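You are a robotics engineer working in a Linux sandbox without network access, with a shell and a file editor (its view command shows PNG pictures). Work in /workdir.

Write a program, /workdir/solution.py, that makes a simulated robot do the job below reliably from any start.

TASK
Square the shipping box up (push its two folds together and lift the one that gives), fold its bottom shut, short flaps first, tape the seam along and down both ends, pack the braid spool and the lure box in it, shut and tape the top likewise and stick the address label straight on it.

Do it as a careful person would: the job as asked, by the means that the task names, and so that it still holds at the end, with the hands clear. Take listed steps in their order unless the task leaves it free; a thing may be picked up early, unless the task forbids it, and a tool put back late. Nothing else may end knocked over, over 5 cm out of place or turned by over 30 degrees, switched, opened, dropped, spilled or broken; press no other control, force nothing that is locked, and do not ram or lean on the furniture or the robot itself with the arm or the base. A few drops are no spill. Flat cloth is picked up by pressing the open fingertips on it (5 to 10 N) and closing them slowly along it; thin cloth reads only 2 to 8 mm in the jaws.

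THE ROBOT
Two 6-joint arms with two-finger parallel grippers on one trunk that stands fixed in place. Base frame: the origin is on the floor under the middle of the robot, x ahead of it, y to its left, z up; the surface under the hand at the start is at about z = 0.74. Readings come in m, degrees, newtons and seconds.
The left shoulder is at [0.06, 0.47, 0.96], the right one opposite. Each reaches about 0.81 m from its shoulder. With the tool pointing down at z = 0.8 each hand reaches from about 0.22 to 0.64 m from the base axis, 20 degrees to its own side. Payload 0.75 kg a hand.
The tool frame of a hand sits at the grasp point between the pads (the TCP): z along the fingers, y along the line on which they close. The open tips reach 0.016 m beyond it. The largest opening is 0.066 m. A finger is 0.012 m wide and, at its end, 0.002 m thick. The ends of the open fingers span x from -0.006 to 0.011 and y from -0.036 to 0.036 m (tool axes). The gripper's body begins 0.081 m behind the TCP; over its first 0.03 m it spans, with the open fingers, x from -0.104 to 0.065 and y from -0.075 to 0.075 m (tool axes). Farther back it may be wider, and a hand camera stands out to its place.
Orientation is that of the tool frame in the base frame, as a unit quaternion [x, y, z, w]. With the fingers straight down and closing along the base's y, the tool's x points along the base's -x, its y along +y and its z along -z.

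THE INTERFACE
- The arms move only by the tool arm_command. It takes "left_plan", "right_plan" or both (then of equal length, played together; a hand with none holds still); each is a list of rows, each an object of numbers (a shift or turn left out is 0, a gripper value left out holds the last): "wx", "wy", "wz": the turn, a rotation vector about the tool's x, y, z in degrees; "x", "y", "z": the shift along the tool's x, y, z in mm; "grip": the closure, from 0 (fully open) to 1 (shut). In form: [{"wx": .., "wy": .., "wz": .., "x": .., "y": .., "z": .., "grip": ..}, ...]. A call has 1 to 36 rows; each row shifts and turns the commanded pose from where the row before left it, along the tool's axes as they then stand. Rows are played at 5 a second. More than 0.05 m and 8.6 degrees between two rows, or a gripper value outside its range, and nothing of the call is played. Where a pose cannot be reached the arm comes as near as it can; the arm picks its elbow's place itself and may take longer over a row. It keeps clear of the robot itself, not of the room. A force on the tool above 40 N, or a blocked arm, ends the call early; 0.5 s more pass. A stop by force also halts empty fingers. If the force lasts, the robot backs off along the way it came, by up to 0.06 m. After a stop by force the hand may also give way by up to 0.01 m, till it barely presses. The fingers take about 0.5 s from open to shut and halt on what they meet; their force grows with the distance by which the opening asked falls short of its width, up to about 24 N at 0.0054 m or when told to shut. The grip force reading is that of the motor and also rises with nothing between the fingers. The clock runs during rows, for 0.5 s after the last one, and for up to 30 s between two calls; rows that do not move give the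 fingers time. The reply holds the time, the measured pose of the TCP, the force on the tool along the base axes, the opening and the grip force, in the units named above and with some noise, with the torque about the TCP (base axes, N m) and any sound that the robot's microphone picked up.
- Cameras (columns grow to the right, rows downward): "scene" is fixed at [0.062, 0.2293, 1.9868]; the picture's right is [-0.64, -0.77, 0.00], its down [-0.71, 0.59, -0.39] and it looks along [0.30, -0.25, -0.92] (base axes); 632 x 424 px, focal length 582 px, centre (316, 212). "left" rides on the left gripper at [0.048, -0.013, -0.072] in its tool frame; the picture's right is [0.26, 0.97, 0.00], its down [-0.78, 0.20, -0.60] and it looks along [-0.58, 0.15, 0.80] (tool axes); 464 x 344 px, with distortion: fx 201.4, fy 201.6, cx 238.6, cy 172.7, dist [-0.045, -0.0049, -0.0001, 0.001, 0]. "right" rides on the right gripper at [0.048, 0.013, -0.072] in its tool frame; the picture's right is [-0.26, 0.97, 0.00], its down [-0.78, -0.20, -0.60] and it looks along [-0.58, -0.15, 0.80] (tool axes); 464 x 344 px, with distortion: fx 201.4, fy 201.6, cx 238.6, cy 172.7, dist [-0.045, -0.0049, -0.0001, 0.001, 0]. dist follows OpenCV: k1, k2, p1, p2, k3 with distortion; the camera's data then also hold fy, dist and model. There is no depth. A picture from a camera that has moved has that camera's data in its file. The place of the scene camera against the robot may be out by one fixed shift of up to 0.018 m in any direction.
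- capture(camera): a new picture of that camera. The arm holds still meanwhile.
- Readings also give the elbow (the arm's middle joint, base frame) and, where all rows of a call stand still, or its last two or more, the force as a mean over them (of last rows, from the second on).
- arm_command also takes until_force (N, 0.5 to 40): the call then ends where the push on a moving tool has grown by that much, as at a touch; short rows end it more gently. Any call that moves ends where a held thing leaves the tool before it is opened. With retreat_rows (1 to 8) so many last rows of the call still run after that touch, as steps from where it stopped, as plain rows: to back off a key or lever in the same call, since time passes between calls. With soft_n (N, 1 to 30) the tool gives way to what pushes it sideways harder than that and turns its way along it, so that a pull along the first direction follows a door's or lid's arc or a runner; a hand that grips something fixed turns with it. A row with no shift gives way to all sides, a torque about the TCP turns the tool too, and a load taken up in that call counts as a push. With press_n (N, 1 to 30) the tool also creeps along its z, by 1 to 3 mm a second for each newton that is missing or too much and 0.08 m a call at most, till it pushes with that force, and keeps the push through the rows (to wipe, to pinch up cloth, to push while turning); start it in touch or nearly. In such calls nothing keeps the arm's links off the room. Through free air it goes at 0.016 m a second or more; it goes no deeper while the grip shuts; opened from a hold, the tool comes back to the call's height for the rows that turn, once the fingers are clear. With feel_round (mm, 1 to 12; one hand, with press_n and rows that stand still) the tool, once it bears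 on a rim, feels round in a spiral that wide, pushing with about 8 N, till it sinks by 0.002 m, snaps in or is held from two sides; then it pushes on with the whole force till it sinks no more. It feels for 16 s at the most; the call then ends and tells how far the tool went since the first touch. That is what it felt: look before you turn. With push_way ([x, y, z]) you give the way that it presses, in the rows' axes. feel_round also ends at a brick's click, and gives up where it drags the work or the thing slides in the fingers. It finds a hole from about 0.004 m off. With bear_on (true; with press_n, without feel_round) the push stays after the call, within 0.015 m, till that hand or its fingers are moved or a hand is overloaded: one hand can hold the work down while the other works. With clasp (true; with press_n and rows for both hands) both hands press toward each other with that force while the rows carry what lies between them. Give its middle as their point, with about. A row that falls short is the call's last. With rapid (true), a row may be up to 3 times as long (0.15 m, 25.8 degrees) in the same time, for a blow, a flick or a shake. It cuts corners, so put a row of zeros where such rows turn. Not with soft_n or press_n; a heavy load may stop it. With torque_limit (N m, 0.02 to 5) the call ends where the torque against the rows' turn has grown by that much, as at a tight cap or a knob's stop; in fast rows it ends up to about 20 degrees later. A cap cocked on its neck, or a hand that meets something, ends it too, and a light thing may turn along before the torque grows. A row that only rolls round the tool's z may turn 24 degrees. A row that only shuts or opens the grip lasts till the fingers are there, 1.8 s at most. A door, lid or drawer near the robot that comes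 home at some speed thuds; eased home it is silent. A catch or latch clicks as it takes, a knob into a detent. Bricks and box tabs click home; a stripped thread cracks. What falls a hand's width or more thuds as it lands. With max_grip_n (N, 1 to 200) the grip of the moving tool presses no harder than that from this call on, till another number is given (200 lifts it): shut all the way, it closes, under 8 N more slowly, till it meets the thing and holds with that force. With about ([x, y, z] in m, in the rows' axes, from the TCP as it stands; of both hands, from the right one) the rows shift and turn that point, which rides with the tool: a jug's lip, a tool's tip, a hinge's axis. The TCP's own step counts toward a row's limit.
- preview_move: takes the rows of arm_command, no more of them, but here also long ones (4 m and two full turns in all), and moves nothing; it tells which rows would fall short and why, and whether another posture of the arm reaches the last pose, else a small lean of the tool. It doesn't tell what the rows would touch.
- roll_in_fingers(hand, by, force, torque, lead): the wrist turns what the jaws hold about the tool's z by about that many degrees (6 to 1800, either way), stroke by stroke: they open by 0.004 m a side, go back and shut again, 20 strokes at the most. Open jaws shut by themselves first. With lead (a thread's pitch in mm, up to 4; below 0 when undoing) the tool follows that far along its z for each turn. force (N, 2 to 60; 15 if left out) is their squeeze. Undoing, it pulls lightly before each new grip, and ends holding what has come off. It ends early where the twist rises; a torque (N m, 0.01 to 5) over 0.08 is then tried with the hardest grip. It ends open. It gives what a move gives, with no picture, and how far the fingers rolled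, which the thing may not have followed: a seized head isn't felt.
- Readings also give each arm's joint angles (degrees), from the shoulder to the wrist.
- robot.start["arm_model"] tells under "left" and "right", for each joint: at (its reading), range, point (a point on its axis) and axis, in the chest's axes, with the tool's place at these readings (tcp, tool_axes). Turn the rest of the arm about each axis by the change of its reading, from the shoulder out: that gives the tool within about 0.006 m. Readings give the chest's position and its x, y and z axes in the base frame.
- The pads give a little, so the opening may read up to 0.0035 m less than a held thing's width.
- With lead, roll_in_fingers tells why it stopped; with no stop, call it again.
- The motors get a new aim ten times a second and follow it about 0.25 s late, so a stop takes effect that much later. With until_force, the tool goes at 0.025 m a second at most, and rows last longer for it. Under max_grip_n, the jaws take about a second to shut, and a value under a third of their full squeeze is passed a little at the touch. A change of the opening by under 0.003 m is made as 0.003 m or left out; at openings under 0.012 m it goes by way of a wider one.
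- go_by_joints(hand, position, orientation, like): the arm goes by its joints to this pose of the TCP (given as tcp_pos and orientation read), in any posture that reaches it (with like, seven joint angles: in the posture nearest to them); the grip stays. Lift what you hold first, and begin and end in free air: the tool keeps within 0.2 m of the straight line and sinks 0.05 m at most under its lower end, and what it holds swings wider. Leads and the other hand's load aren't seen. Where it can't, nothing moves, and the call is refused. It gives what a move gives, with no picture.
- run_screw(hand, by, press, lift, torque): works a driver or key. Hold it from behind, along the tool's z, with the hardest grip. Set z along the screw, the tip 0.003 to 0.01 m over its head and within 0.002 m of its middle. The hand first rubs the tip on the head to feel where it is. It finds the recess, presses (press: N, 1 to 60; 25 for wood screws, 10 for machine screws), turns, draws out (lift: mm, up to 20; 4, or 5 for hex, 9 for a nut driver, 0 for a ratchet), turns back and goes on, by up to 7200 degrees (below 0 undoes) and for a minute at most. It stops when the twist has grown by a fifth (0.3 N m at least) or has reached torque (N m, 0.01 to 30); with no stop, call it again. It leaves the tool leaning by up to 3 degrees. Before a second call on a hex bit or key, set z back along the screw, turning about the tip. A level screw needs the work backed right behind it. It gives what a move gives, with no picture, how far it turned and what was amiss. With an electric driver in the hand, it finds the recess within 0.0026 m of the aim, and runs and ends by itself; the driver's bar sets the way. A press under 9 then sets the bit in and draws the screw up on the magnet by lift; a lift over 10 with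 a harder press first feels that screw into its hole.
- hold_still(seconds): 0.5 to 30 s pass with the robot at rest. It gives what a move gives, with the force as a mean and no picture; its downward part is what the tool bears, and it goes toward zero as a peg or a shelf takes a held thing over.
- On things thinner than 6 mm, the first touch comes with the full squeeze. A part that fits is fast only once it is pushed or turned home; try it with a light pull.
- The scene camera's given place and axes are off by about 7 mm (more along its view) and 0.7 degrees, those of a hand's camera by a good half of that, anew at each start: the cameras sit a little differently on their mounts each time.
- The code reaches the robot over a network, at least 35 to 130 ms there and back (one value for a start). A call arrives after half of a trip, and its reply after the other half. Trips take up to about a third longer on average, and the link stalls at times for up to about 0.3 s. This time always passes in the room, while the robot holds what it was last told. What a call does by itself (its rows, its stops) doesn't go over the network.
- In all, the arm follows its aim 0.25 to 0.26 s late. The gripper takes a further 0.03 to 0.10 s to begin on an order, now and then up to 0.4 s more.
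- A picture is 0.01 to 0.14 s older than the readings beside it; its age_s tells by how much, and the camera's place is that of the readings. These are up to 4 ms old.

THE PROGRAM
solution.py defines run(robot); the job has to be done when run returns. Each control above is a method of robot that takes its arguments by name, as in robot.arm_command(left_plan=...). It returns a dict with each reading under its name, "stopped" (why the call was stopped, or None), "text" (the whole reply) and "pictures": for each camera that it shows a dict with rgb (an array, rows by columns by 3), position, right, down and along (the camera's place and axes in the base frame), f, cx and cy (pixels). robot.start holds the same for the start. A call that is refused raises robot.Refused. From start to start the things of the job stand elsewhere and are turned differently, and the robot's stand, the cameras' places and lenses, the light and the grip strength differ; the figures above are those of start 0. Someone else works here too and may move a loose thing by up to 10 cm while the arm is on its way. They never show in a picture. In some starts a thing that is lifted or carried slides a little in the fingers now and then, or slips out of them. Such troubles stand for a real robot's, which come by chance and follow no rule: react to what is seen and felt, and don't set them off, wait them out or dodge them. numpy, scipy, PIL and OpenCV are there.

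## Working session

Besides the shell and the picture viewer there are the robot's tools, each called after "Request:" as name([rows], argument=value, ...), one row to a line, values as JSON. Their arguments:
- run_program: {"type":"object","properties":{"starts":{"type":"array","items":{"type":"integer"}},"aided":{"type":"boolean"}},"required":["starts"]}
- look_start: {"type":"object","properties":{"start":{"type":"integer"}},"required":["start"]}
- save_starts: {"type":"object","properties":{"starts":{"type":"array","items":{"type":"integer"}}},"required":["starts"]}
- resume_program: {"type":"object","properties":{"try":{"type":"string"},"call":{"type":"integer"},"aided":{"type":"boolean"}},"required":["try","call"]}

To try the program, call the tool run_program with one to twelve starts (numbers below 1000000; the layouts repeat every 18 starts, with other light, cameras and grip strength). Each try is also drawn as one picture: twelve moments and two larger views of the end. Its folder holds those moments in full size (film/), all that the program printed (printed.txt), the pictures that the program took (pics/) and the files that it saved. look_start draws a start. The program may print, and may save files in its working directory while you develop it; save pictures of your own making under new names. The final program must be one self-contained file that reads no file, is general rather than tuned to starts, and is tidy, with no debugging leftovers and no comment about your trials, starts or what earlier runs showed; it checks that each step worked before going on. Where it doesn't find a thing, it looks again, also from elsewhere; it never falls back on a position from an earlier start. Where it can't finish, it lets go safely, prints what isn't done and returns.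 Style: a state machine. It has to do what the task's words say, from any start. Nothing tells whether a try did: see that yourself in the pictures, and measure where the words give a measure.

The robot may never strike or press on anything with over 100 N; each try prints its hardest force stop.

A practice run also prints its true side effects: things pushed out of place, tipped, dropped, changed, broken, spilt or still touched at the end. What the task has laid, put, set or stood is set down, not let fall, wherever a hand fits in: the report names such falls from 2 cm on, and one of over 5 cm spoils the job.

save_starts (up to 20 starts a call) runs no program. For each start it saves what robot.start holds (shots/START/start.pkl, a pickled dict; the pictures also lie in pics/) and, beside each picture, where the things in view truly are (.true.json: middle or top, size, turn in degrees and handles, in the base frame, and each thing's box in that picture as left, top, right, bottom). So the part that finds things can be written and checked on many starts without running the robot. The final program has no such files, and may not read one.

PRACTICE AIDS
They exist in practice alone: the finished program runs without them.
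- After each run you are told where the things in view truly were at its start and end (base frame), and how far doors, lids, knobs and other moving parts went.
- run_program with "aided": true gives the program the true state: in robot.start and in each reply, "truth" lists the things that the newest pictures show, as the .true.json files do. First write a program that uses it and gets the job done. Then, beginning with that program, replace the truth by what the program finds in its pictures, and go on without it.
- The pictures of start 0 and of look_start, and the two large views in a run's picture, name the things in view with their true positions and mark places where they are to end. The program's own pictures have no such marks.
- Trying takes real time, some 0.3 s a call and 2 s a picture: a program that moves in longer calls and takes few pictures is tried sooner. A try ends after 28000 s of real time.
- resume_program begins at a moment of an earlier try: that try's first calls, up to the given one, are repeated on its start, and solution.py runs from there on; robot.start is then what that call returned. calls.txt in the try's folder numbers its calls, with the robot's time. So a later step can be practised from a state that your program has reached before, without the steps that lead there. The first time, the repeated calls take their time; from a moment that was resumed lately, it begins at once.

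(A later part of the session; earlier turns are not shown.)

Request:
run_program(starts=[224,225,226,227,228,229,230,231,232,233,234,235], aided=true)

```text
start 224: the program ran to its end; ended at 1332 s after 664 calls; force stops 1, the hardest at 40 N; side effects: none; picture: runs/137_start224/film.png
truly, at the start (base frame, m): braid spool middle [0.464, 0.036, 0.76], turned 100.0 degrees; shipping box inside top [0.405, -0.14, 0.828], turned -90.0 degrees; lure box middle [0.363, 0.125, 0.757], turned -11.0 degrees; address label middle [0.57, 0.09, 0.815], turned -90.0 degrees; shipping box left bottom flap middle [0.36, -0.105, 0.749], turned to 0.0 degrees (shut 90.0, open 0.0); shipping box front bottom flap middle [0.356, -0.14, 0.742], turned to 0.0 degrees (shut 90.0, open 0.0); shipping box left wall middle [0.45, -0.105, 0.749], turned to 2.0 degrees (shut 90.0, open 0.0); shipping box back bottom flap middle [0.356, -0.31, 0.752], turned to 0.0 degrees (shut 90.0, open 0.0); shipping box back wall middle [0.45, -0.31, 0.752], turned to 178.0 degrees (shut 90.0, open 0.0); shipping box left top flap middle [0.54, -0.105, 0.749], turned to 0.0 degrees (shut 90.0, open 0.0); shipping box front top flap middle [0.544, -0.14, 0.742], turned to 0.0 degrees (shut 90.0, open 0.0); label feeder middle [0.596, 0.09, 0.777], turned -90.0 degrees; shipping box back top flap middle [0.544, -0.31, 0.752], turned to 0.0 degrees (shut 90.0, open 0.0); black crank grip middle [0.48, 0.435, 0.766], turned -90.0 degrees
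truly, at the end (base frame, m): shipping box middle [0.418, -0.066, 0.792], turned -31.0 degrees; address label middle [0.395, -0.105, 0.845], turned -122.0 degrees; black crank grip middle [0.48, 0.435, 0.766], turned -90.0 degrees; red tape gun middle [0.467, -0.544, 0.769], turned 9.0 degrees; flanged drag sleeve middle [0.48, 0.52, 0.759], turned -90.0 degrees; gold cap nut middle [0.55, 0.45, 0.757], turned -90.0 degrees; black drag washer middle [0.55, 0.52, 0.759], turned -90.0 degrees; parts board middle [0.555, 0.535, 0.751], turned -90.0 degrees; shipping box back top flap middle [0.355, -0.18, 0.843], turned to 90.1 degrees (shut 90.0, open 0.0); shipping box back wall middle [0.332, -0.217, 0.792], turned to 91.8 degrees (shut 90.0, open 0.0); shipping box right top flap middle [0.442, -0.183, 0.839], turned to 90.0 degrees (shut 90.0, open 0.0); crank arm middle [0.623, 0.46, 0.772], turned 180.0 degrees
truly, parts that move: shipping box left bottom flap turns from 90 (shut) to 0 (open) degrees: 0 at the start, 0 to 144 on the way, 89.7 at the end; shipping box front bottom flap turns from 90 (shut) to 0 (open) degrees: 0 at the start, -11 to 90.3 on the way, 90 at the end; shipping box left wall turns from 90 (shut) to 0 (open) degrees: 2 at the start, 2 to 135 on the way, 88.2 at the end; shipping box back bottom flap turns from 90 (shut) to 0 (open) degrees: 0 at the start, -13.2 to 90.3 on the way, 90 at the end; shipping box back wall turns from 90 (shut) to 0 (open) degrees: 178 at the start, 45 to 178 on the way, 91.8 at the end; shipping box left top flap turns from 90 (shut) to 0 (open) degrees: 0 at the start, -1.4 to 142.7 on the way, 90 at the end; shipping box front top flap turns from 90 (shut) to 0 (open) degrees: 0 at the start, -0.1 to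 90.3 on the way, 90.3 at the end; shipping box back top flap turns from 90 (shut) to 0 (open) degrees: 0 at the start, -2 to 90.3 on the way, 90.1 at the end
Trouble in lift_fold: stopped in row 5 (left hand): the force on the tool passed its limit at 40 N (the readings are from after the stop); the commanded pose is now the measured one
The box is packed, taped and labelled.

start 225: the program ran to its end; ended at 310 s after 147 calls; force stops 1, the hardest at 40 N; side effects: none; picture: runs/137_start225/film.png
truly, at the start (base frame, m): shipping box middle [0.342, -0.052, 0.742], turned -74.0 degrees; braid spool middle [0.404, 0.209, 0.76], turned 34.0 degrees; shipping box inside top [0.299, -0.065, 0.828], turned -74.0 degrees; lure box middle [0.3, 0.275, 0.757], turned 68.0 degrees; address label middle [0.563, 0.175, 0.815], turned -92.0 degrees; shipping box left wall middle [0.332, -0.019, 0.749], turned to 2.0 degrees (shut 90.0, open 0.0); shipping box left bottom flap middle [0.246, -0.044, 0.749], turned to 0.0 degrees (shut 90.0, open 0.0); shipping box front bottom flap middle [0.252, -0.078, 0.742], turned to 0.0 degrees (shut 90.0, open 0.0); shipping box left top flap middle [0.418, 0.006, 0.749], turned to 0.0 degrees (shut 90.0, open 0.0); shipping box front top flap middle [0.432, -0.026, 0.742], turned to 0.0 degrees (shut 90.0, open 0.0); shipping box back wall middle [0.389, -0.215, 0.752], turned to 178.0 degrees (shut 90.0, open 0.0); shipping box back bottom flap middle [0.299, -0.242, 0.752], turned to 0.0 degrees (shut 90.0, open 0.0); shipping box back top flap middle [0.479, -0.189, 0.752], turned to 0.0 degrees (shut 90.0, open 0.0); label feeder middle [0.589, 0.174, 0.777], turned -92.0 degrees; black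 crank grip middle [0.43, 0.535, 0.766], turned -90.0 degrees; gold cap nut middle [0.5, 0.55, 0.757], turned -90.0 degrees
truly, at the end (base frame, m): shipping box middle [0.44, 0.015, 0.783], turned -79.0 degrees; braid spool middle [0.404, 0.209, 0.76], turned 34.0 degrees; shipping box inside top [0.39, -0.014, 0.862], turned -79.0 degrees; lure box middle [0.3, 0.275, 0.757], turned 68.0 degrees; address label middle [0.563, 0.175, 0.815], turned -92.0 degrees; black crank grip middle [0.43, 0.535, 0.766], turned -90.0 degrees; red tape gun middle [0.417, -0.408, 0.769], turned 4.0 degrees; gold cap nut middle [0.5, 0.55, 0.757], turned -90.0 degrees; black drag washer middle [0.5, 0.62, 0.759], turned -90.0 degrees; crank arm middle [0.573, 0.56, 0.772], turned -180.0 degrees; parts board middle [0.505, 0.635, 0.751], turned -90.0 degrees
truly, parts that move: shipping box left wall turns from 90 (shut) to 0 (open) degrees: 2 at the start, 2 to 38.2 on the way, 13.6 at the end; shipping box left bottom flap turns from 90 (shut) to 0 (open) degrees: 0 at the start, -0.5 to 0 on the way, -0.5 at the end; shipping box front bottom flap turns from 90 (shut) to 0 (open) degrees: 0 at the start, 0 to 1.2 on the way, 1.2 at the end; shipping box left top flap turns from 90 (shut) to 0 (open) degrees: 0 at the start, 0 to 0.1 on the way, 0.1 at the end; shipping box front top flap turns from 90 (shut) to 0 (open) degrees: 0 at the start, 0 to 0.7 on the way, 0.7 at the end; shipping box back wall turns from 90 (shut) to 0 (open) degrees: 178 at the start, 141.9 to 178 on the way, 166.4 at the end; shipping box back bottom flap turns from 90 (shut) to 0 (open) degrees: 0 at the start, -0.5 to 0 on the way, -0.5 at the end; shipping box back top flap turns from 90 (shut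) to 0 (open) degrees: 0 at the start, -1.3 to 0 on the way, -1.3 at the end
Trouble in lift_fold: stopped in row 4 (left hand): the force on the tool passed its limit at 40 N (the readings are from after the stop); the commanded pose is now the measured one
Trouble in check_open: the box is not seen
Not done: square the box up, fold the bottom shut, tape the bottom, pack the box, fold the top shut, tape the top, stick the label on

start 226: the program ran to its end; ended at 1119 s after 584 calls; force stops 0; side effects: none; picture: runs/137_start226/film.png
truly, at the start (base frame, m): shipping box middle [0.379, -0.121, 0.742], turned -81.0 degrees; braid spool middle [0.368, 0.204, 0.76], turned 61.0 degrees; shipping box inside top [0.335, -0.128, 0.828], turned -81.0 degrees; lure box middle [0.349, 0.106, 0.757], turned -4.0 degrees; address label middle [0.513, 0.147, 0.815], turned -73.0 degrees; shipping box left wall middle [0.374, -0.087, 0.749], turned to 2.0 degrees (shut 90.0, open 0.0); shipping box left top flap middle [0.463, -0.073, 0.749], turned to 0.0 degrees (shut 90.0, open 0.0); shipping box front top flap middle [0.472, -0.107, 0.742], turned to 0.0 degrees (shut 90.0, open 0.0); shipping box left bottom flap middle [0.285, -0.1, 0.749], turned to 0.0 degrees (shut 90.0, open 0.0); shipping box front bottom flap middle [0.287, -0.136, 0.742], turned to 0.0 degrees (shut 90.0, open 0.0); shipping box back wall middle [0.405, -0.289, 0.752], turned to 178.0 degrees (shut 90.0, open 0.0); shipping box back top flap middle [0.498, -0.275, 0.752], turned to 0.0 degrees (shut 90.0, open 0.0); shipping box back bottom flap middle [0.313, -0.304, 0.752], turned to 0.0 degrees (shut 90.0, open 0.0); label feeder middle [0.538, 0.154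, 0.777], turned -73.0 degrees; leaflet middle [0.712, -0.171, 0.873], turned -89.0 degrees; red tape gun middle [0.485, -0.496, 0.769], turned 11.0 degrees
truly, at the end (base frame, m): shipping box middle [0.441, -0.059, 0.792], turned -30.0 degrees; address label middle [0.418, -0.1, 0.845], turned -120.0 degrees; black crank grip middle [0.43, 0.485, 0.766], turned -90.0 degrees; flanged drag sleeve middle [0.43, 0.57, 0.759], turned -90.0 degrees; gold cap nut middle [0.5, 0.5, 0.757], turned -90.0 degrees; red tape gun middle [0.491, -0.5, 0.769], turned 11.0 degrees; black drag washer middle [0.5, 0.57, 0.759], turned -90.0 degrees; parts board middle [0.505, 0.585, 0.751], turned -90.0 degrees; crank arm middle [0.573, 0.51, 0.772], turned -180.0 degrees; shipping box back wall middle [0.359, -0.212, 0.792], turned to 91.6 degrees (shut 90.0, open 0.0); shipping box back top flap middle [0.38, -0.174, 0.843], turned to 90.2 degrees (shut 90.0, open 0.0); label feeder middle [0.538, 0.154, 0.777], turned -73.0 degrees
truly, parts that move: shipping box left wall turns from 90 (shut) to 0 (open) degrees: 2 at the start, 2 to 135 on the way, 88.4 at the end; shipping box left top flap turns from 90 (shut) to 0 (open) degrees: 0 at the start, -1.6 to 142.7 on the way, 90 at the end; shipping box front top flap turns from 90 (shut) to 0 (open) degrees: 0 at the start, -0.4 to 90.3 on the way, 90.3 at the end; shipping box left bottom flap turns from 90 (shut) to 0 (open) degrees: 0 at the start, 0 to 143.9 on the way, 89.7 at the end; shipping box front bottom flap turns from 90 (shut) to 0 (open) degrees: 0 at the start, -10.9 to 90.3 on the way, 90 at the end; shipping box back wall turns from 90 (shut) to 0 (open) degrees: 178 at the start, 45 to 178 on the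 way, 91.6 at the end; shipping box back top flap turns from 90 (shut) to 0 (open) degrees: 0 at the start, -1.5 to 90.3 on the way, 90.2 at the end; shipping box back bottom flap turns from 90 (shut) to 0 (open) degrees: 0 at the start, -12.8 to 90.3 on the way, 90 at the end
The box is packed, taped and labelled.

start 227: the program ran to its end; ended at 1123 s after 577 calls; force stops 0; side effects: none; picture: runs/137_start227/film.png
truly, at the start (base frame, m): braid spool middle [0.493, 0.155, 0.76], turned 89.0 degrees; shipping box inside top [0.405, -0.14, 0.828], turned -90.0 degrees; lure box middle [0.323, 0.164, 0.757], turned -91.0 degrees; address label middle [0.57, 0.09, 0.815], turned -90.0 degrees; shipping box left bottom flap middle [0.36, -0.105, 0.749], turned to 0.0 degrees (shut 90.0, open 0.0); shipping box front bottom flap middle [0.356, -0.14, 0.742], turned to 0.0 degrees (shut 90.0, open 0.0); shipping box left wall middle [0.45, -0.105, 0.749], turned to 2.0 degrees (shut 90.0, open 0.0); shipping box back bottom flap middle [0.356, -0.31, 0.752], turned to 0.0 degrees (shut 90.0, open 0.0); shipping box left top flap middle [0.54, -0.105, 0.749], turned to 0.0 degrees (shut 90.0, open 0.0); shipping box back wall middle [0.45, -0.31, 0.752], turned to 178.0 degrees (shut 90.0, open 0.0); shipping box front top flap middle [0.544, -0.14, 0.742], turned to 0.0 degrees (shut 90.0, open 0.0); shipping box back top flap middle [0.544, -0.31, 0.752], turned to 0.0 degrees (shut 90.0, open 0.0); label feeder middle [0.596, 0.09, 0.777], turned -90.0 degrees
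truly, at the end (base frame, m): address label middle [0.395, -0.102, 0.845], turned -117.0 degrees; black crank grip middle [0.48, 0.435, 0.766], turned -90.0 degrees; flanged drag sleeve middle [0.48, 0.52, 0.759], turned -90.0 degrees; red tape gun middle [0.473, -0.542, 0.769], turned 10.0 degrees; gold cap nut middle [0.55, 0.45, 0.757], turned -90.0 degrees; black drag washer middle [0.55, 0.52, 0.759], turned -90.0 degrees; parts board middle [0.555, 0.535, 0.751], turned -90.0 degrees; shipping box back wall middle [0.339, -0.214, 0.792], turned to 91.8 degrees (shut 90.0, open 0.0); shipping box back top flap middle [0.359, -0.176, 0.843], turned to 90.1 degrees (shut 90.0, open 0.0); crank arm middle [0.623, 0.46, 0.772], turned 180.0 degrees; shipping box right top flap middle [0.446, -0.174, 0.839], turned to 90.0 degrees (shut 90.0, open 0.0)
truly, parts that move: shipping box left bottom flap turns from 90 (shut) to 0 (open) degrees: 0 at the start, 0 to 144.2 on the way, 89.7 at the end; shipping box front bottom flap turns from 90 (shut) to 0 (open) degrees: 0 at the start, -11 to 90.3 on the way, 90 at the end; shipping box left wall turns from 90 (shut) to 0 (open) degrees: 2 at the start, 2 to 135 on the way, 88.2 at the end; shipping box back bottom flap turns from 90 (shut) to 0 (open) degrees: 0 at the start, -12.9 to 90.3 on the way, 90 at the end; shipping box left top flap turns from 90 (shut) to 0 (open) degrees: 0 at the start, -1.4 to 142.7 on the way, 90 at the end; shipping box back wall turns from 90 (shut) to 0 (open) degrees: 178 at the start, 45 to 178 on the way, 91.8 at the end; shipping box front top flap turns from 90 (shut) to 0 (open) degrees: 0 at the start, -0.2 to 90.3 on the way, 90.3 at the end; shipping box back top flap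 turns from 90 (shut) to 0 (open) degrees: 0 at the start, -1.8 to 90.3 on the way, 90.1 at the end
The box is packed, taped and labelled.

start 228: the program ran to its end; ended at 1749 s after 894 calls; force stops 0; side effects: none; picture: runs/137_start228/film.png
truly, at the start (base frame, m): shipping box middle [0.401, -0.121, 0.742], turned -77.0 degrees; braid spool middle [0.388, 0.063, 0.76], turned -5.0 degrees; shipping box inside top [0.357, -0.131, 0.828], turned -77.0 degrees; lure box middle [0.528, 0.182, 0.757], turned -97.0 degrees; address label middle [0.654, 0.146, 0.815], turned -72.0 degrees; shipping box back wall middle [0.44, -0.286, 0.752], turned to 178.0 degrees (shut 90.0, open 0.0); shipping box back bottom flap middle [0.349, -0.308, 0.752], turned to 0.0 degrees (shut 90.0, open 0.0); shipping box back top flap middle [0.531, -0.265, 0.752], turned to 0.0 degrees (shut 90.0, open 0.0); shipping box front bottom flap middle [0.309, -0.143, 0.742], turned to 0.0 degrees (shut 90.0, open 0.0); shipping box left wall middle [0.392, -0.087, 0.749], turned to 2.0 degrees (shut 90.0, open 0.0); shipping box left bottom flap middle [0.305, -0.108, 0.749], turned to 0.0 degrees (shut 90.0, open 0.0); shipping box front top flap middle [0.492, -0.099, 0.742], turned to 0.0 degrees (shut 90.0, open 0.0); shipping box left top flap middle [0.48, -0.066, 0.749], turned to 0.0 degrees (shut 90.0, open 0.0); red tape gun middle [0.611, -0.518, 0.769], turned 11.0 degrees; leaflet middle [0.79, -0.16, 0.873], turned -99.0 degrees; label feeder middle [0.678, 0.154, 0.777], turned -72.0 degrees
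truly, at the end (base frame, m): shipping box middle [0.406, -0.014, 0.876], turned 132.0 degrees; braid spool middle [0.388, 0.063, 0.76], turned -5.0 degrees; shipping box inside top [0.341, -0.072, 0.921], turned 132.0 degrees; lure box middle [0.528, 0.182, 0.757], turned -97.0 degrees; address label middle [0.654, 0.146, 0.815], turned -72.0 degrees; black crank grip middle [0.53, 0.485, 0.766], turned -90.0 degrees; flanged drag sleeve middle [0.53, 0.57, 0.759], turned -90.0 degrees; shipping box left wall middle [0.422, -0.163, 0.876], turned to 89.7 degrees (shut 90.0, open 0.0); shipping box left bottom flap middle [0.393, -0.131, 0.923], turned to 90.0 degrees (shut 90.0, open 0.0); gold cap nut middle [0.6, 0.5, 0.757], turned -90.0 degrees; shipping box back wall middle [0.276, -0.129, 0.876], turned to 90.3 degrees (shut 90.0, open 0.0); shipping box right wall middle [0.26, 0.019, 0.876], turned to 89.7 degrees (shut 90.0, open 0.0); shipping box back bottom flap middle [0.308, -0.101, 0.927], turned to 90.3 degrees (shut 90.0, open 0.0); black drag washer middle [0.6, 0.57, 0.759], turned -90.0 degrees
truly, parts that move: shipping box back wall turns from 90 (shut) to 0 (open) degrees: 178 at the start, 45 to 178 on the way, 90.3 at the end; shipping box back bottom flap turns from 90 (shut) to 0 (open) degrees: 0 at the start, -12.3 to 90.3 on the way, 90.3 at the end; shipping box back top flap turns from 90 (shut) to 0 (open) degrees: 0 at the start, -1.9 to 3 on the way, 1.3 at the end; shipping box front bottom flap turns from 90 (shut) to 0 (open) degrees: 0 at the start, -11 to 90.3 on the way, 90.3 at the end; shipping box left wall turns from 90 (shut) to 0 (open) degrees: 2 at the start, 2 to 135 on the way, 89.7 at the end; shipping box left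 bottom flap turns from 90 (shut) to 0 (open) degrees: 0 at the start, 0 to 144 on the way, 90 at the end; shipping box front top flap turns from 90 (shut) to 0 (open) degrees: 0 at the start, -0.1 to 6.7 on the way, 0.4 at the end; shipping box left top flap turns from 90 (shut) to 0 (open) degrees: 0 at the start, -1.3 to 0 on the way, -1 at the end
Trouble in fetch_gun: stopped in row 13 (right hand): the held thing left the tool; the commanded pose is now the measured one
Trouble in start_tape: the roller does not get over the edge
Not done: tape the bottom, pack the box, fold the top shut, tape the top, stick the label on

start 229: the program ran to its end; ended at 1152 s after 577 calls; force stops 0; side effects: none; picture: runs/137_start229/film.png
truly, at the start (base frame, m): braid spool middle [0.429, 0.101, 0.76], turned 48.0 degrees; shipping box inside top [0.414, -0.137, 0.828], turned -84.0 degrees; lure box middle [0.316, 0.144, 0.757], turned 75.0 degrees; address label middle [0.55, 0.08, 0.815], turned -87.0 degrees; shipping box left bottom flap middle [0.366, -0.107, 0.749], turned to 0.0 degrees (shut 90.0, open 0.0); shipping box front bottom flap middle [0.365, -0.142, 0.742], turned to 0.0 degrees (shut 90.0, open 0.0); shipping box back bottom flap middle [0.383, -0.311, 0.752], turned to 0.0 degrees (shut 90.0, open 0.0); shipping box left wall middle [0.455, -0.097, 0.749], turned to 2.0 degrees (shut 90.0, open 0.0); label feeder middle [0.576, 0.081, 0.777], turned -87.0 degrees; shipping box back wall middle [0.476, -0.301, 0.752], turned to 178.0 degrees (shut 90.0, open 0.0); shipping box left top flap middle [0.545, -0.088, 0.749], turned to 0.0 degrees (shut 90.0, open 0.0); shipping box front top flap middle [0.552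, -0.123, 0.742], turned to 0.0 degrees (shut 90.0, open 0.0); black crank grip middle [0.48, 0.435, 0.766], turned -90.0 degrees; shipping box back top flap middle [0.569, -0.292, 0.752], turned to 0.0 degrees (shut 90.0, open 0.0)
truly, at the end (base frame, m): shipping box middle [0.423, -0.057, 0.792], turned -28.0 degrees; address label middle [0.403, -0.098, 0.845], turned -119.0 degrees; black crank grip middle [0.48, 0.435, 0.766], turned -90.0 degrees; red tape gun middle [0.444, -0.521, 0.769], turned 14.0 degrees; flanged drag sleeve middle [0.48, 0.52, 0.759], turned -90.0 degrees; gold cap nut middle [0.55, 0.45, 0.757], turned -90.0 degrees; black drag washer middle [0.55, 0.52, 0.759], turned -90.0 degrees; parts board middle [0.555, 0.535, 0.751], turned -90.0 degrees; shipping box back wall middle [0.344, -0.212, 0.792], turned to 91.6 degrees (shut 90.0, open 0.0); shipping box back top flap middle [0.365, -0.174, 0.843], turned to 90.1 degrees (shut 90.0, open 0.0); crank arm middle [0.623, 0.46, 0.772], turned 180.0 degrees; shipping box right top flap middle [0.452, -0.173, 0.839], turned to 90.0 degrees (shut 90.0, open 0.0)
truly, parts that move: shipping box left bottom flap turns from 90 (shut) to 0 (open) degrees: 0 at the start, 0 to 143.4 on the way, 89.7 at the end; shipping box front bottom flap turns from 90 (shut) to 0 (open) degrees: 0 at the start, -11.1 to 90.3 on the way, 90 at the end; shipping box back bottom flap turns from 90 (shut) to 0 (open) degrees: 0 at the start, -11.4 to 90.3 on the way, 90 at the end; shipping box left wall turns from 90 (shut) to 0 (open) degrees: 2 at the start, 2 to 135 on the way, 88.4 at the end; shipping box back wall turns from 90 (shut) to 0 (open) degrees: 178 at the start, 45 to 178 on the way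, 91.6 at the end; shipping box left top flap turns from 90 (shut) to 0 (open) degrees: 0 at the start, -1.5 to 143.8 on the way, 90 at the end; shipping box front top flap turns from 90 (shut) to 0 (open) degrees: 0 at the start, -2.1 to 90.3 on the way, 90.3 at the end; shipping box back top flap turns from 90 (shut) to 0 (open) degrees: 0 at the start, -1.7 to 90.3 on the way, 90.1 at the end
The box is packed, taped and labelled.

start 230: the program ran to its end; ended at 1112 s after 561 calls; force stops 0; side effects: none; picture: runs/137_start230/film.png
truly, at the start (base frame, m): shipping box middle [0.38, -0.106, 0.742], turned -88.0 degrees; braid spool middle [0.457, 0.135, 0.76], turned -109.0 degrees; shipping box inside top [0.336, -0.108, 0.828], turned -88.0 degrees; lure box middle [0.36, 0.125, 0.757], turned -87.0 degrees; address label middle [0.611, 0.128, 0.815], turned -84.0 degrees; shipping box left bottom flap middle [0.289, -0.074, 0.749], turned to 0.0 degrees (shut 90.0, open 0.0); shipping box front bottom flap middle [0.286, -0.109, 0.742], turned to 0.0 degrees (shut 90.0, open 0.0); shipping box left wall middle [0.379, -0.071, 0.749], turned to 2.0 degrees (shut 90.0, open 0.0); shipping box back bottom flap middle [0.293, -0.279, 0.752], turned to 0.0 degrees (shut 90.0, open 0.0); shipping box back wall middle [0.386, -0.276, 0.752], turned to 178.0 degrees (shut 90.0, open 0.0); shipping box left top flap middle [0.469, -0.067, 0.749], turned to 0.0 degrees (shut 90.0, open 0.0); shipping box front top flap middle [0.474, -0.102, 0.742], turned to 0.0 degrees (shut 90.0, open 0.0); shipping box back top flap middle [0.48, -0.272, 0.752], turned to 0.0 degrees (shut 90.0, open 0.0); label feeder middle [0.637, 0.131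, 0.777], turned -84.0 degrees; black crank grip middle [0.48, 0.485, 0.766], turned -90.0 degrees; gold cap nut middle [0.55, 0.5, 0.757], turned -90.0 degrees
truly, at the end (base frame, m): address label middle [0.415, -0.057, 0.845], turned -121.0 degrees; black crank grip middle [0.48, 0.485, 0.766], turned -90.0 degrees; flanged drag sleeve middle [0.48, 0.57, 0.759], turned -90.0 degrees; red tape gun middle [0.51, -0.542, 0.77], turned -22.0 degrees; gold cap nut middle [0.55, 0.5, 0.757], turned -90.0 degrees; black drag washer middle [0.55, 0.57, 0.759], turned -90.0 degrees; parts board middle [0.555, 0.585, 0.751], turned -90.0 degrees; crank arm middle [0.623, 0.51, 0.772], turned 180.0 degrees
truly, parts that move: shipping box left bottom flap turns from 90 (shut) to 0 (open) degrees: 0 at the start, 0 to 144.2 on the way, 89.7 at the end; shipping box front bottom flap turns from 90 (shut) to 0 (open) degrees: 0 at the start, -11.3 to 90.3 on the way, 90 at the end; shipping box left wall turns from 90 (shut) to 0 (open) degrees: 2 at the start, 2 to 135 on the way, 88.1 at the end; shipping box back bottom flap turns from 90 (shut) to 0 (open) degrees: 0 at the start, -12 to 90.3 on the way, 90 at the end; shipping box back wall turns from 90 (shut) to 0 (open) degrees: 178 at the start, 45 to 178 on the way, 91.9 at the end; shipping box left top flap turns from 90 (shut) to 0 (open) degrees: 0 at the start, -1.4 to 143 on the way, 90 at the end; shipping box front top flap turns from 90 (shut) to 0 (open) degrees: 0 at the start, -0.8 to 90.3 on the way, 90.3 at the end; shipping box back top flap turns from 90 (shut) to 0 (open) degrees: 0 at the start, -1.5 to 90.3 on the way, 90.2 at the end
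The box is packed, taped and labelled.

start 231: the program ran to its end; ended at 1180 s after 606 calls; force stops 0; side effects: none; picture: runs/137_start231/film.png
truly, at the start (base frame, m): shipping box middle [0.433, -0.047, 0.742], turned -99.0 degrees; braid spool middle [0.493, 0.196, 0.76], turned 94.0 degrees; shipping box inside top [0.389, -0.039, 0.828], turned -99.0 degrees; lure box middle [0.34, 0.194, 0.757], turned -90.0 degrees; address label middle [0.643, 0.171, 0.815], turned -92.0 degrees; shipping box left bottom flap middle [0.349, 0.002, 0.749], turned to 0.0 degrees (shut 90.0, open 0.0); shipping box front bottom flap middle [0.34, -0.032, 0.742], turned to 0.0 degrees (shut 90.0, open 0.0); shipping box left wall middle [0.438, -0.012, 0.749], turned to 2.0 degrees (shut 90.0, open 0.0); shipping box back bottom flap middle [0.313, -0.199, 0.752], turned to 0.0 degrees (shut 90.0, open 0.0); shipping box back wall middle [0.406, -0.214, 0.752], turned to 178.0 degrees (shut 90.0, open 0.0); shipping box left top flap middle [0.527, -0.026, 0.749], turned to 0.0 degrees (shut 90.0, open 0.0); label feeder middle [0.669, 0.17, 0.777], turned -92.0 degrees; shipping box front top flap middle [0.525, -0.062, 0.742], turned to 0.0 degrees (shut 90.0, open 0.0); shipping box back top flap middle [0.498, -0.229, 0.752], turned to 0.0 degrees (shut 90.0, open 0.0); black crank grip middle [0.48, 0.535, 0.766], turned -90.0 degrees
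truly, at the end (base frame, m): shipping box middle [0.434, -0.03, 0.792], turned -31.0 degrees; address label middle [0.413, -0.072, 0.845], turned -120.0 degrees; black crank grip middle [0.48, 0.535, 0.766], turned -90.0 degrees; red tape gun middle [0.464, -0.425, 0.769], turned -6.0 degrees; flanged drag sleeve middle [0.48, 0.62, 0.759], turned -90.0 degrees; gold cap nut middle [0.55, 0.55, 0.757], turned -90.0 degrees; black drag washer middle [0.55, 0.62, 0.759], turned -90.0 degrees; shipping box back wall middle [0.349, -0.182, 0.792], turned to 91.7 degrees (shut 90.0, open 0.0); shipping box back top flap middle [0.371, -0.145, 0.843], turned to 90.1 degrees (shut 90.0, open 0.0)
truly, parts that move: shipping box left bottom flap turns from 90 (shut) to 0 (open) degrees: 0 at the start, 0 to 144.4 on the way, 89.7 at the end; shipping box front bottom flap turns from 90 (shut) to 0 (open) degrees: 0 at the start, -10.7 to 90.3 on the way, 90 at the end; shipping box left wall turns from 90 (shut) to 0 (open) degrees: 2 at the start, 2 to 135 on the way, 88.3 at the end; shipping box back bottom flap turns from 90 (shut) to 0 (open) degrees: 0 at the start, -11.6 to 90.3 on the way, 90 at the end; shipping box back wall turns from 90 (shut) to 0 (open) degrees: 178 at the start, 45 to 178 on the way, 91.7 at the end; shipping box left top flap turns from 90 (shut) to 0 (open) degrees: 0 at the start, -1.6 to 142.5 on the way, 90 at the end; shipping box front top flap turns from 90 (shut) to 0 (open) degrees: 0 at the start, -0.3 to 90.3 on the way, 90.3 at the end; shipping box back top flap turns from 90 (shut) to 0 (open) degrees: 0 at the start, -1.7 to 90.3 on the way, 90.1 at the end
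The box is packed, taped and labelled.

start 232: the program ran to its end; ended at 2332 s after 1243 calls; force stops 3, the hardest at 45 N; side effects: none; picture: runs/137_start232/film.png
truly, at the start (base frame, m): shipping box middle [0.463, -0.073, 0.742], turned -73.0 degrees; braid spool middle [0.438, 0.17, 0.76], turned 127.0 degrees; shipping box inside top [0.42, -0.086, 0.828], turned -73.0 degrees; lure box middle [0.329, 0.174, 0.757], turned -110.0 degrees; address label middle [0.553, 0.155, 0.815], turned -93.0 degrees; label feeder middle [0.579, 0.153, 0.777], turned -93.0 degrees; shipping box left wall middle [0.453, -0.04, 0.749], turned to 2.0 degrees (shut 90.0, open 0.0); shipping box left bottom flap middle [0.367, -0.066, 0.749], turned to 0.0 degrees (shut 90.0, open 0.0); shipping box front bottom flap middle [0.373, -0.101, 0.742], turned to 0.0 degrees (shut 90.0, open 0.0); shipping box left top flap middle [0.539, -0.014, 0.749], turned to 0.0 degrees (shut 90.0, open 0.0); shipping box back bottom flap middle [0.423, -0.263, 0.752], turned to 0.0 degrees (shut 90.0, open 0.0); shipping box front top flap middle [0.553, -0.046, 0.742], turned to 0.0 degrees (shut 90.0, open 0.0); shipping box right bottom flap middle [0.437, -0.296, 0.745], turned to -0.0 degrees (shut 90.0, open 0.0); shipping box back wall middle [0.513, -0.236, 0.752], turned to 178.0 degrees (shut 90.0, open 0.0); shipping box back top flap middle [0.602, -0.208, 0.752], turned to 0.0 degrees (shut 90.0, open 0.0); black crank grip middle [0.48, 0.535, 0.766], turned -90.0 degrees
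truly, at the end (base frame, m): address label middle [0.435, -0.058, 0.845], turned -120.0 degrees; black crank grip middle [0.48, 0.535, 0.766], turned -90.0 degrees; flanged drag sleeve middle [0.48, 0.62, 0.759], turned -90.0 degrees; gold cap nut middle [0.55, 0.55, 0.757], turned -90.0 degrees; red tape gun middle [0.527, -0.419, 0.769], turned 12.0 degrees; black drag washer middle [0.55, 0.62, 0.759], turned -90.0 degrees
truly, parts that move: shipping box left wall turns from 90 (shut) to 0 (open) degrees: 2 at the start, 2 to 135 on the way, 88.1 at the end; shipping box left bottom flap turns from 90 (shut) to 0 (open) degrees: 0 at the start, 0 to 143.8 on the way, 89.7 at the end; shipping box front bottom flap turns from 90 (shut) to 0 (open) degrees: 0 at the start, -9.2 to 90.3 on the way, 90 at the end; shipping box left top flap turns from 90 (shut) to 0 (open) degrees: 0 at the start, -1.1 to 142.9 on the way, 90 at the end; shipping box back bottom flap turns from 90 (shut) to 0 (open) degrees: 0 at the start, -10.4 to 90.3 on the way, 90 at the end; shipping box front top flap turns from 90 (shut) to 0 (open) degrees: 0 at the start, -1.6 to 90.3 on the way, 90.3 at the end; shipping box right bottom flap turns from 90 (shut) to 0 (open) degrees: -0 at the start, -0 to 143.5 on the way, 89.7 at the end; shipping box back wall turns from 90 (shut) to 0 (open) degrees: 178 at the start, 45 to 178 on the way, 91.9 at the end
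Trouble in fetch_gun: stopped in row 4 (right hand): the force on the tool passed its limit at 45 N (the readings are from after the stop); the commanded pose is now the measured one
Trouble in start_tape: the gun is not in the hand
Trouble in fetch_gun: stopped in row 9 (right hand): the held thing left the tool; the commanded pose is now the measured one
Trouble in fetch_gun: stopped in row 4 (right hand): the force on the tool passed its limit at 40 N (the readings are from after the stop); the commanded pose is now the measured one
Trouble in fetch_gun: stopped in row 4 (right hand): the force on the tool passed its limit at 40 N (the readings are from after the stop); the commanded pose is now the measured one
Not done: stick the label on

start 233: the program ran to its end; ended at 1108 s after 573 calls; force stops 0; side effects: none; picture: runs/137_start233/film.png
truly, at the start (base frame, m): shipping box middle [0.447, -0.12, 0.742], turned -83.0 degrees; braid spool middle [0.433, 0.094, 0.76], turned -19.0 degrees; shipping box inside top [0.402, -0.125, 0.828], turned -83.0 degrees; lure box middle [0.399, 0.208, 0.757], turned 146.0 degrees; address label middle [0.59, 0.139, 0.815], turned -88.0 degrees; shipping box left bottom flap middle [0.353, -0.096, 0.749], turned to 0.0 degrees (shut 90.0, open 0.0); shipping box front bottom flap middle [0.353, -0.131, 0.742], turned to 0.0 degrees (shut 90.0, open 0.0); label feeder middle [0.616, 0.14, 0.777], turned -88.0 degrees; shipping box left wall middle [0.443, -0.085, 0.749], turned to 2.0 degrees (shut 90.0, open 0.0); shipping box back bottom flap middle [0.373, -0.3, 0.752], turned to 0.0 degrees (shut 90.0, open 0.0); shipping box back wall middle [0.466, -0.289, 0.752], turned to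 178.0 degrees (shut 90.0, open 0.0); shipping box left top flap middle [0.532, -0.075, 0.749], turned to 0.0 degrees (shut 90.0, open 0.0); shipping box front top flap middle [0.54, -0.11, 0.742], turned to 0.0 degrees (shut 90.0, open 0.0); shipping box back top flap middle [0.559, -0.278, 0.752], turned to 0.0 degrees (shut 90.0, open 0.0); black crank grip middle [0.53, 0.485, 0.766], turned -90.0 degrees
truly, at the end (base frame, m): shipping box middle [0.453, -0.025, 0.792], turned -35.0 degrees; address label middle [0.428, -0.065, 0.845], turned -126.0 degrees; black crank grip middle [0.53, 0.485, 0.766], turned -90.0 degrees; flanged drag sleeve middle [0.53, 0.57, 0.759], turned -90.0 degrees; red tape gun middle [0.55, -0.491, 0.769], turned 20.0 degrees; gold cap nut middle [0.6, 0.5, 0.757], turned -90.0 degrees; black drag washer middle [0.6, 0.57, 0.759], turned -90.0 degrees
truly, parts that move: shipping box left bottom flap turns from 90 (shut) to 0 (open) degrees: 0 at the start, 0 to 144.4 on the way, 89.7 at the end; shipping box front bottom flap turns from 90 (shut) to 0 (open) degrees: 0 at the start, -11.3 to 90.3 on the way, 90 at the end; shipping box left wall turns from 90 (shut) to 0 (open) degrees: 2 at the start, 2 to 135 on the way, 88 at the end; shipping box back bottom flap turns from 90 (shut) to 0 (open) degrees: 0 at the start, -14.1 to 90.3 on the way, 90 at the end; shipping box back wall turns from 90 (shut) to 0 (open) degrees: 178 at the start, 45 to 178 on the way, 92 at the end; shipping box left top flap turns from 90 (shut) to 0 (open) degrees: 0 at the start, -1.3 to 143.4 on the way, 90 at the end; shipping box front top flap turns from 90 (shut) to 0 (open) degrees: 0 at the start, -0.9 to 90.3 on the way, 90.3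 at the end; shipping box back top flap turns from 90 (shut) to 0 (open) degrees: 0 at the start, -1.2 to 90.3 on the way, 90.1 at the end
The box is packed, taped and labelled.

start 234: the program ran to its end; ended at 1245 s after 624 calls; force stops 0; side effects: none; picture: runs/137_start234/film.png
truly, at the start (base frame, m): braid spool middle [0.358, 0.067, 0.76], turned -87.0 degrees; shipping box inside top [0.355, -0.09, 0.828], turned -90.0 degrees; lure box middle [0.29, 0.14, 0.757], turned -87.0 degrees; address label middle [0.52, 0.14, 0.815], turned -90.0 degrees; shipping box back bottom flap middle [0.306, -0.26, 0.752], turned to 0.0 degrees (shut 90.0, open 0.0); shipping box front bottom flap middle [0.306, -0.09, 0.742], turned to 0.0 degrees (shut 90.0, open 0.0); shipping box left bottom flap middle [0.31, -0.055, 0.749], turned to 0.0 degrees (shut 90.0, open 0.0); shipping box back wall middle [0.4, -0.26, 0.752], turned to 178.0 degrees (shut 90.0, open 0.0); shipping box left wall middle [0.4, -0.055, 0.749], turned to 2.0 degrees (shut 90.0, open 0.0); label feeder middle [0.546, 0.14, 0.777], turned -90.0 degrees; shipping box back top flap middle [0.494, -0.26, 0.752], turned to 0.0 degrees (shut 90.0, open 0.0); shipping box front top flap middle [0.494, -0.09, 0.742], turned to 0.0 degrees (shut 90.0, open 0.0); shipping box left top flap middle [0.49, -0.055, 0.749], turned to 0.0 degrees (shut 90.0, open 0.0); red tape gun middle [0.414, -0.491, 0.769], turned 10.0 degrees
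truly, at the end (base frame, m): address label middle [0.429, -0.057, 0.845], turned -124.0 degrees; black crank grip middle [0.43, 0.485, 0.766], turned -90.0 degrees; red tape gun middle [0.417, -0.496, 0.769], turned 9.0 degrees; flanged drag sleeve middle [0.43, 0.57, 0.759], turned -90.0 degrees; gold cap nut middle [0.5, 0.5, 0.757], turned -90.0 degrees; black drag washer middle [0.5, 0.57, 0.759], turned -90.0 degrees; parts board middle [0.505, 0.585, 0.751], turned -90.0 degrees; crank arm middle [0.573, 0.51, 0.772], turned 180.0 degrees
truly, parts that move: shipping box back bottom flap turns from 90 (shut) to 0 (open) degrees: 0 at the start, -12.8 to 90.3 on the way, 90 at the end; shipping box front bottom flap turns from 90 (shut) to 0 (open) degrees: 0 at the start, -10.8 to 90.3 on the way, 90 at the end; shipping box left bottom flap turns from 90 (shut) to 0 (open) degrees: 0 at the start, 0 to 144.4 on the way, 89.7 at the end; shipping box back wall turns from 90 (shut) to 0 (open) degrees: 178 at the start, 45 to 178 on the way, 92 at the end; shipping box left wall turns from 90 (shut) to 0 (open) degrees: 2 at the start, 2 to 135 on the way, 88 at the end; shipping box back top flap turns from 90 (shut) to 0 (open) degrees: 0 at the start, -1.5 to 90.3 on the way, 90.2 at the end; shipping box front top flap turns from 90 (shut) to 0 (open) degrees: 0 at the start, -0.2 to 90.3 on the way, 90.3 at the end; shipping box left top flap turns from 90 (shut) to 0 (open) degrees: 0 at the start, -1.6 to 143.3 on the way, 90 at the end
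The box is packed, taped and labelled.

start 235: the program ran to its end; ended at 486 s after 203 calls; force stops 0; side effects: none; picture: runs/137_start235/film.png
truly, at the start (base frame, m): shipping box middle [0.384, -0.011, 0.742], turned -107.0 degrees; braid spool middle [0.436, 0.177, 0.76], turned -137.0 degrees; shipping box inside top [0.341, 0.002, 0.828], turned -107.0 degrees; lure box middle [0.342, 0.328, 0.757], turned 112.0 degrees; address label middle [0.551, 0.245, 0.815], turned -115.0 degrees; shipping box front bottom flap middle [0.294, 0.016, 0.742], turned to 0.0 degrees (shut 90.0, open 0.0); shipping box back bottom flap middle [0.245, -0.147, 0.752], turned to 0.0 degrees (shut 90.0, open 0.0); shipping box left bottom flap middle [0.307, 0.049, 0.749], turned to 0.0 degrees (shut 90.0, open 0.0); label feeder middle [0.575, 0.234, 0.777], turned -115.0 degrees; shipping box back wall middle [0.335, -0.174, 0.752], turned to 178.0 degrees (shut 90.0, open 0.0); shipping box left wall middle [0.394, 0.023, 0.749], turned to 2.0 degrees (shut 90.0, open 0.0); shipping box right bottom flap middle [0.239, -0.182, 0.745], turned to -0.0 degrees (shut 90.0, open 0.0); shipping box right wall middle [0.325, -0.207, 0.745], turned to 2.0 degrees (shut 90.0, open 0.0); shipping box front top flap middle [0.474, -0.037, 0.742], turned to 0.0 degrees (shut 90.0, open 0.0); shipping box back top flap middle [0.425, -0.2, 0.752], turned to 0.0 degrees (shut 90.0, open 0.0); shipping box left top flap middle [0.48, -0.003, 0.749], turned to 0.0 degrees (shut 90.0, open 0.0)
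truly, at the end (base frame, m): shipping box middle [0.445, -0.042, 0.876], turned 144.0 degrees; braid spool middle [0.436, 0.177, 0.76], turned -137.0 degrees; shipping box inside top [0.393, -0.112, 0.921], turned 144.0 degrees; address label middle [0.551, 0.245, 0.815], turned -115.0 degrees; shipping box back bottom flap middle [0.339, -0.184, 0.97], turned to -4.8 degrees (shut 90.0, open 0.0); black crank grip middle [0.43, 0.585, 0.766], turned -90.0 degrees; red tape gun middle [0.452, -0.399, 0.769], turned 21.0 degrees; shipping box back wall middle [0.341, -0.181, 0.876], turned to 90.5 degrees (shut 90.0, open 0.0); shipping box left bottom flap middle [0.491, -0.184, 0.966], turned to 0.0 degrees (shut 90.0, open 0.0); gold cap nut middle [0.5, 0.6, 0.757], turned -90.0 degrees; flanged drag sleeve middle [0.43, 0.67, 0.759], turned -90.0 degrees; shipping box left wall middle [0.491, -0.184, 0.876], turned to 89.5 degrees (shut 90.0, open 0.0); black drag washer middle [0.5, 0.67, 0.759], turned -90.0 degrees; label feeder middle [0.575, 0.234, 0.777], turned -115.0 degrees; crank arm middle [0.573, 0.61, 0.772], turned -180.0 degrees
truly, parts that move: shipping box front bottom flap turns from 90 (shut) to 0 (open) degrees: 0 at the start, -10.8 to 0.1 on the way, -1 at the end; shipping box back bottom flap turns from 90 (shut) to 0 (open) degrees: 0 at the start, -13.1 to 0 on the way, -4.8 at the end; shipping box left bottom flap turns from 90 (shut) to 0 (open) degrees: 0 at the start, 0 to 0 on the way, 0 at the end; shipping box back wall turns from 90 (shut) to 0 (open) degrees: 178 at the start, 45 to 178 on the way, 90.5 at the end; shipping box left wall turns from 90 (shut) to 0 (open) degrees: 2 at the start, 2 to 135 on the way, 89.5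 at the end; shipping box right bottom flap turns from 90 (shut) to 0 (open) degrees: -0 at the start, -0 to -0 on the way, 0 at the end; shipping box right wall turns from 90 (shut) to 0 (open) degrees: 2 at the start, 2 to 135 on the way, 89.5 at the end; shipping box front top flap turns from 90 (shut) to 0 (open) degrees: 0 at the start, 0 to 2.7 on the way, 1.4 at the end
Not done: fold the bottom shut, tape the bottom, pack the box, fold the top shut, tape the top, stick the label on
```

```bash
cd /workdir; ls; wc -l src/*.py; cat dev/S; cat dev/R; dev/S 137 225 235 | cut -c1-220
```

```text
dev
pics
runs
shots
solution.py
solution_final_126.py
src
src_111
src_115
src_120
src_125
src_137
src_hook
src_pre_wrap
start0
   444 src/a_core.py
   483 src/b_see.py
   258 src/c_poses.py
  1033 src/d_job.py
  2218 total
#!/usr/bin/env python3
# S try : one summary per start
import sys,glob,re,itertools
for d in sorted(glob.glob(f'/workdir/runs/{int(sys.argv[1]):03d}_start*'),key=lambda d:int(d.split('start')[1])):
    if len(sys.argv)>2 and d.split('start')[1] not in sys.argv[2:]: continue
    L=open(d+'/log.txt').read().split('\n'); out=[]; n=''
    for l in L:
        if l.startswith('#'): n=l.split()[0]
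        if l.startswith('=='): w=l.split(); out.append(''.join(x[:2].title() for x in w[1].split('_'))+w[6])
        m=re.search(r'SING. -?\d+|LIM. -([3-9]|\d\d)',l)
        if m: out.append('('+m[0].replace(' ','')+')')
        if '!!' in l:
            if 'heard' in l:
                h=set(re.findall(r'[a-z]+',l.split('heard')[1]))-{'rip','snap'}
                if h: out.append('('+n+','.join(h)+')')
            if 'None' not in l or 'reach' in l: out.append('('+n+l[7:75]+')')
        if 'TAPE' in l: out.append('(T'+','.join(l.split()[2:])[:-3]+')')
        if 'TROUBLE' in l: out.append('('+l.strip()[:60]+')')
    print(d.split('start')[1]+':',' '.join(k for k,_ in itertools.groupby(out)),n,'|',open(d+'/printed.txt').read().strip()[-200:].replace('\n',' '))
#!/bin/bash
# R try start lo hi : calls lo..hi, compact
d=$(printf "/workdir/runs/%03d_start%s" $1 $2)
awk -v lo=$3 -v hi=$4 '/^#/{n=substr($1,2)+0} n>=lo&&n<=hi' $d/log.txt | grep -v ' cap \|  fit ' | sed -E 's/ t[0-9]+ \|/ |/; s/ g[0-9]+//g; s/ up -?[01].0[0-9]//; s/ +!! None//; s/ w6[0-9.]*//g; s/ yaw / y/; s/GUN.*de -?[0-9]+ //; s/ ERR.*//; s/ at call.*//' | { [ -n "$F" ] && cat || sed -E 's/ F [-0-9]* [-0-9]* [-0-9]*//g'; } | sed -E ':a;N;$!ba;s/\n \[.heard: ([a-z, ]*).\]/ <\1>/g' | cut -c1-${C:-150}
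225: Su0 PlBl44 (SINGl7) PuFo69 LiFo80 (#92stopped in row 4 (left hand): the force on the tool passed its limit) (TROUBLE in lift_fold) Re92 ChOp95 (TROUBLE in check_open) Re100 FiBo103 FiBo107 FiBo111 FiBo115 FiBo119 Fi
235: Su0 PlBl44 PuFo68 LiFo78 ChOp108 PiFl113 LiBl117 TaFrFl121 OpBo128 (LIMl-3) ChSq135 FoShFl139 (LIMr-4) ShEn141 (LIMr-5) FoShFl145 (LIMr-4) ShEn147 (LIMr-5) FoShFl151 (LIMr-4) ShEn153 (LIMr-5) FoShFl157 (LIMr-4) ShEn
```

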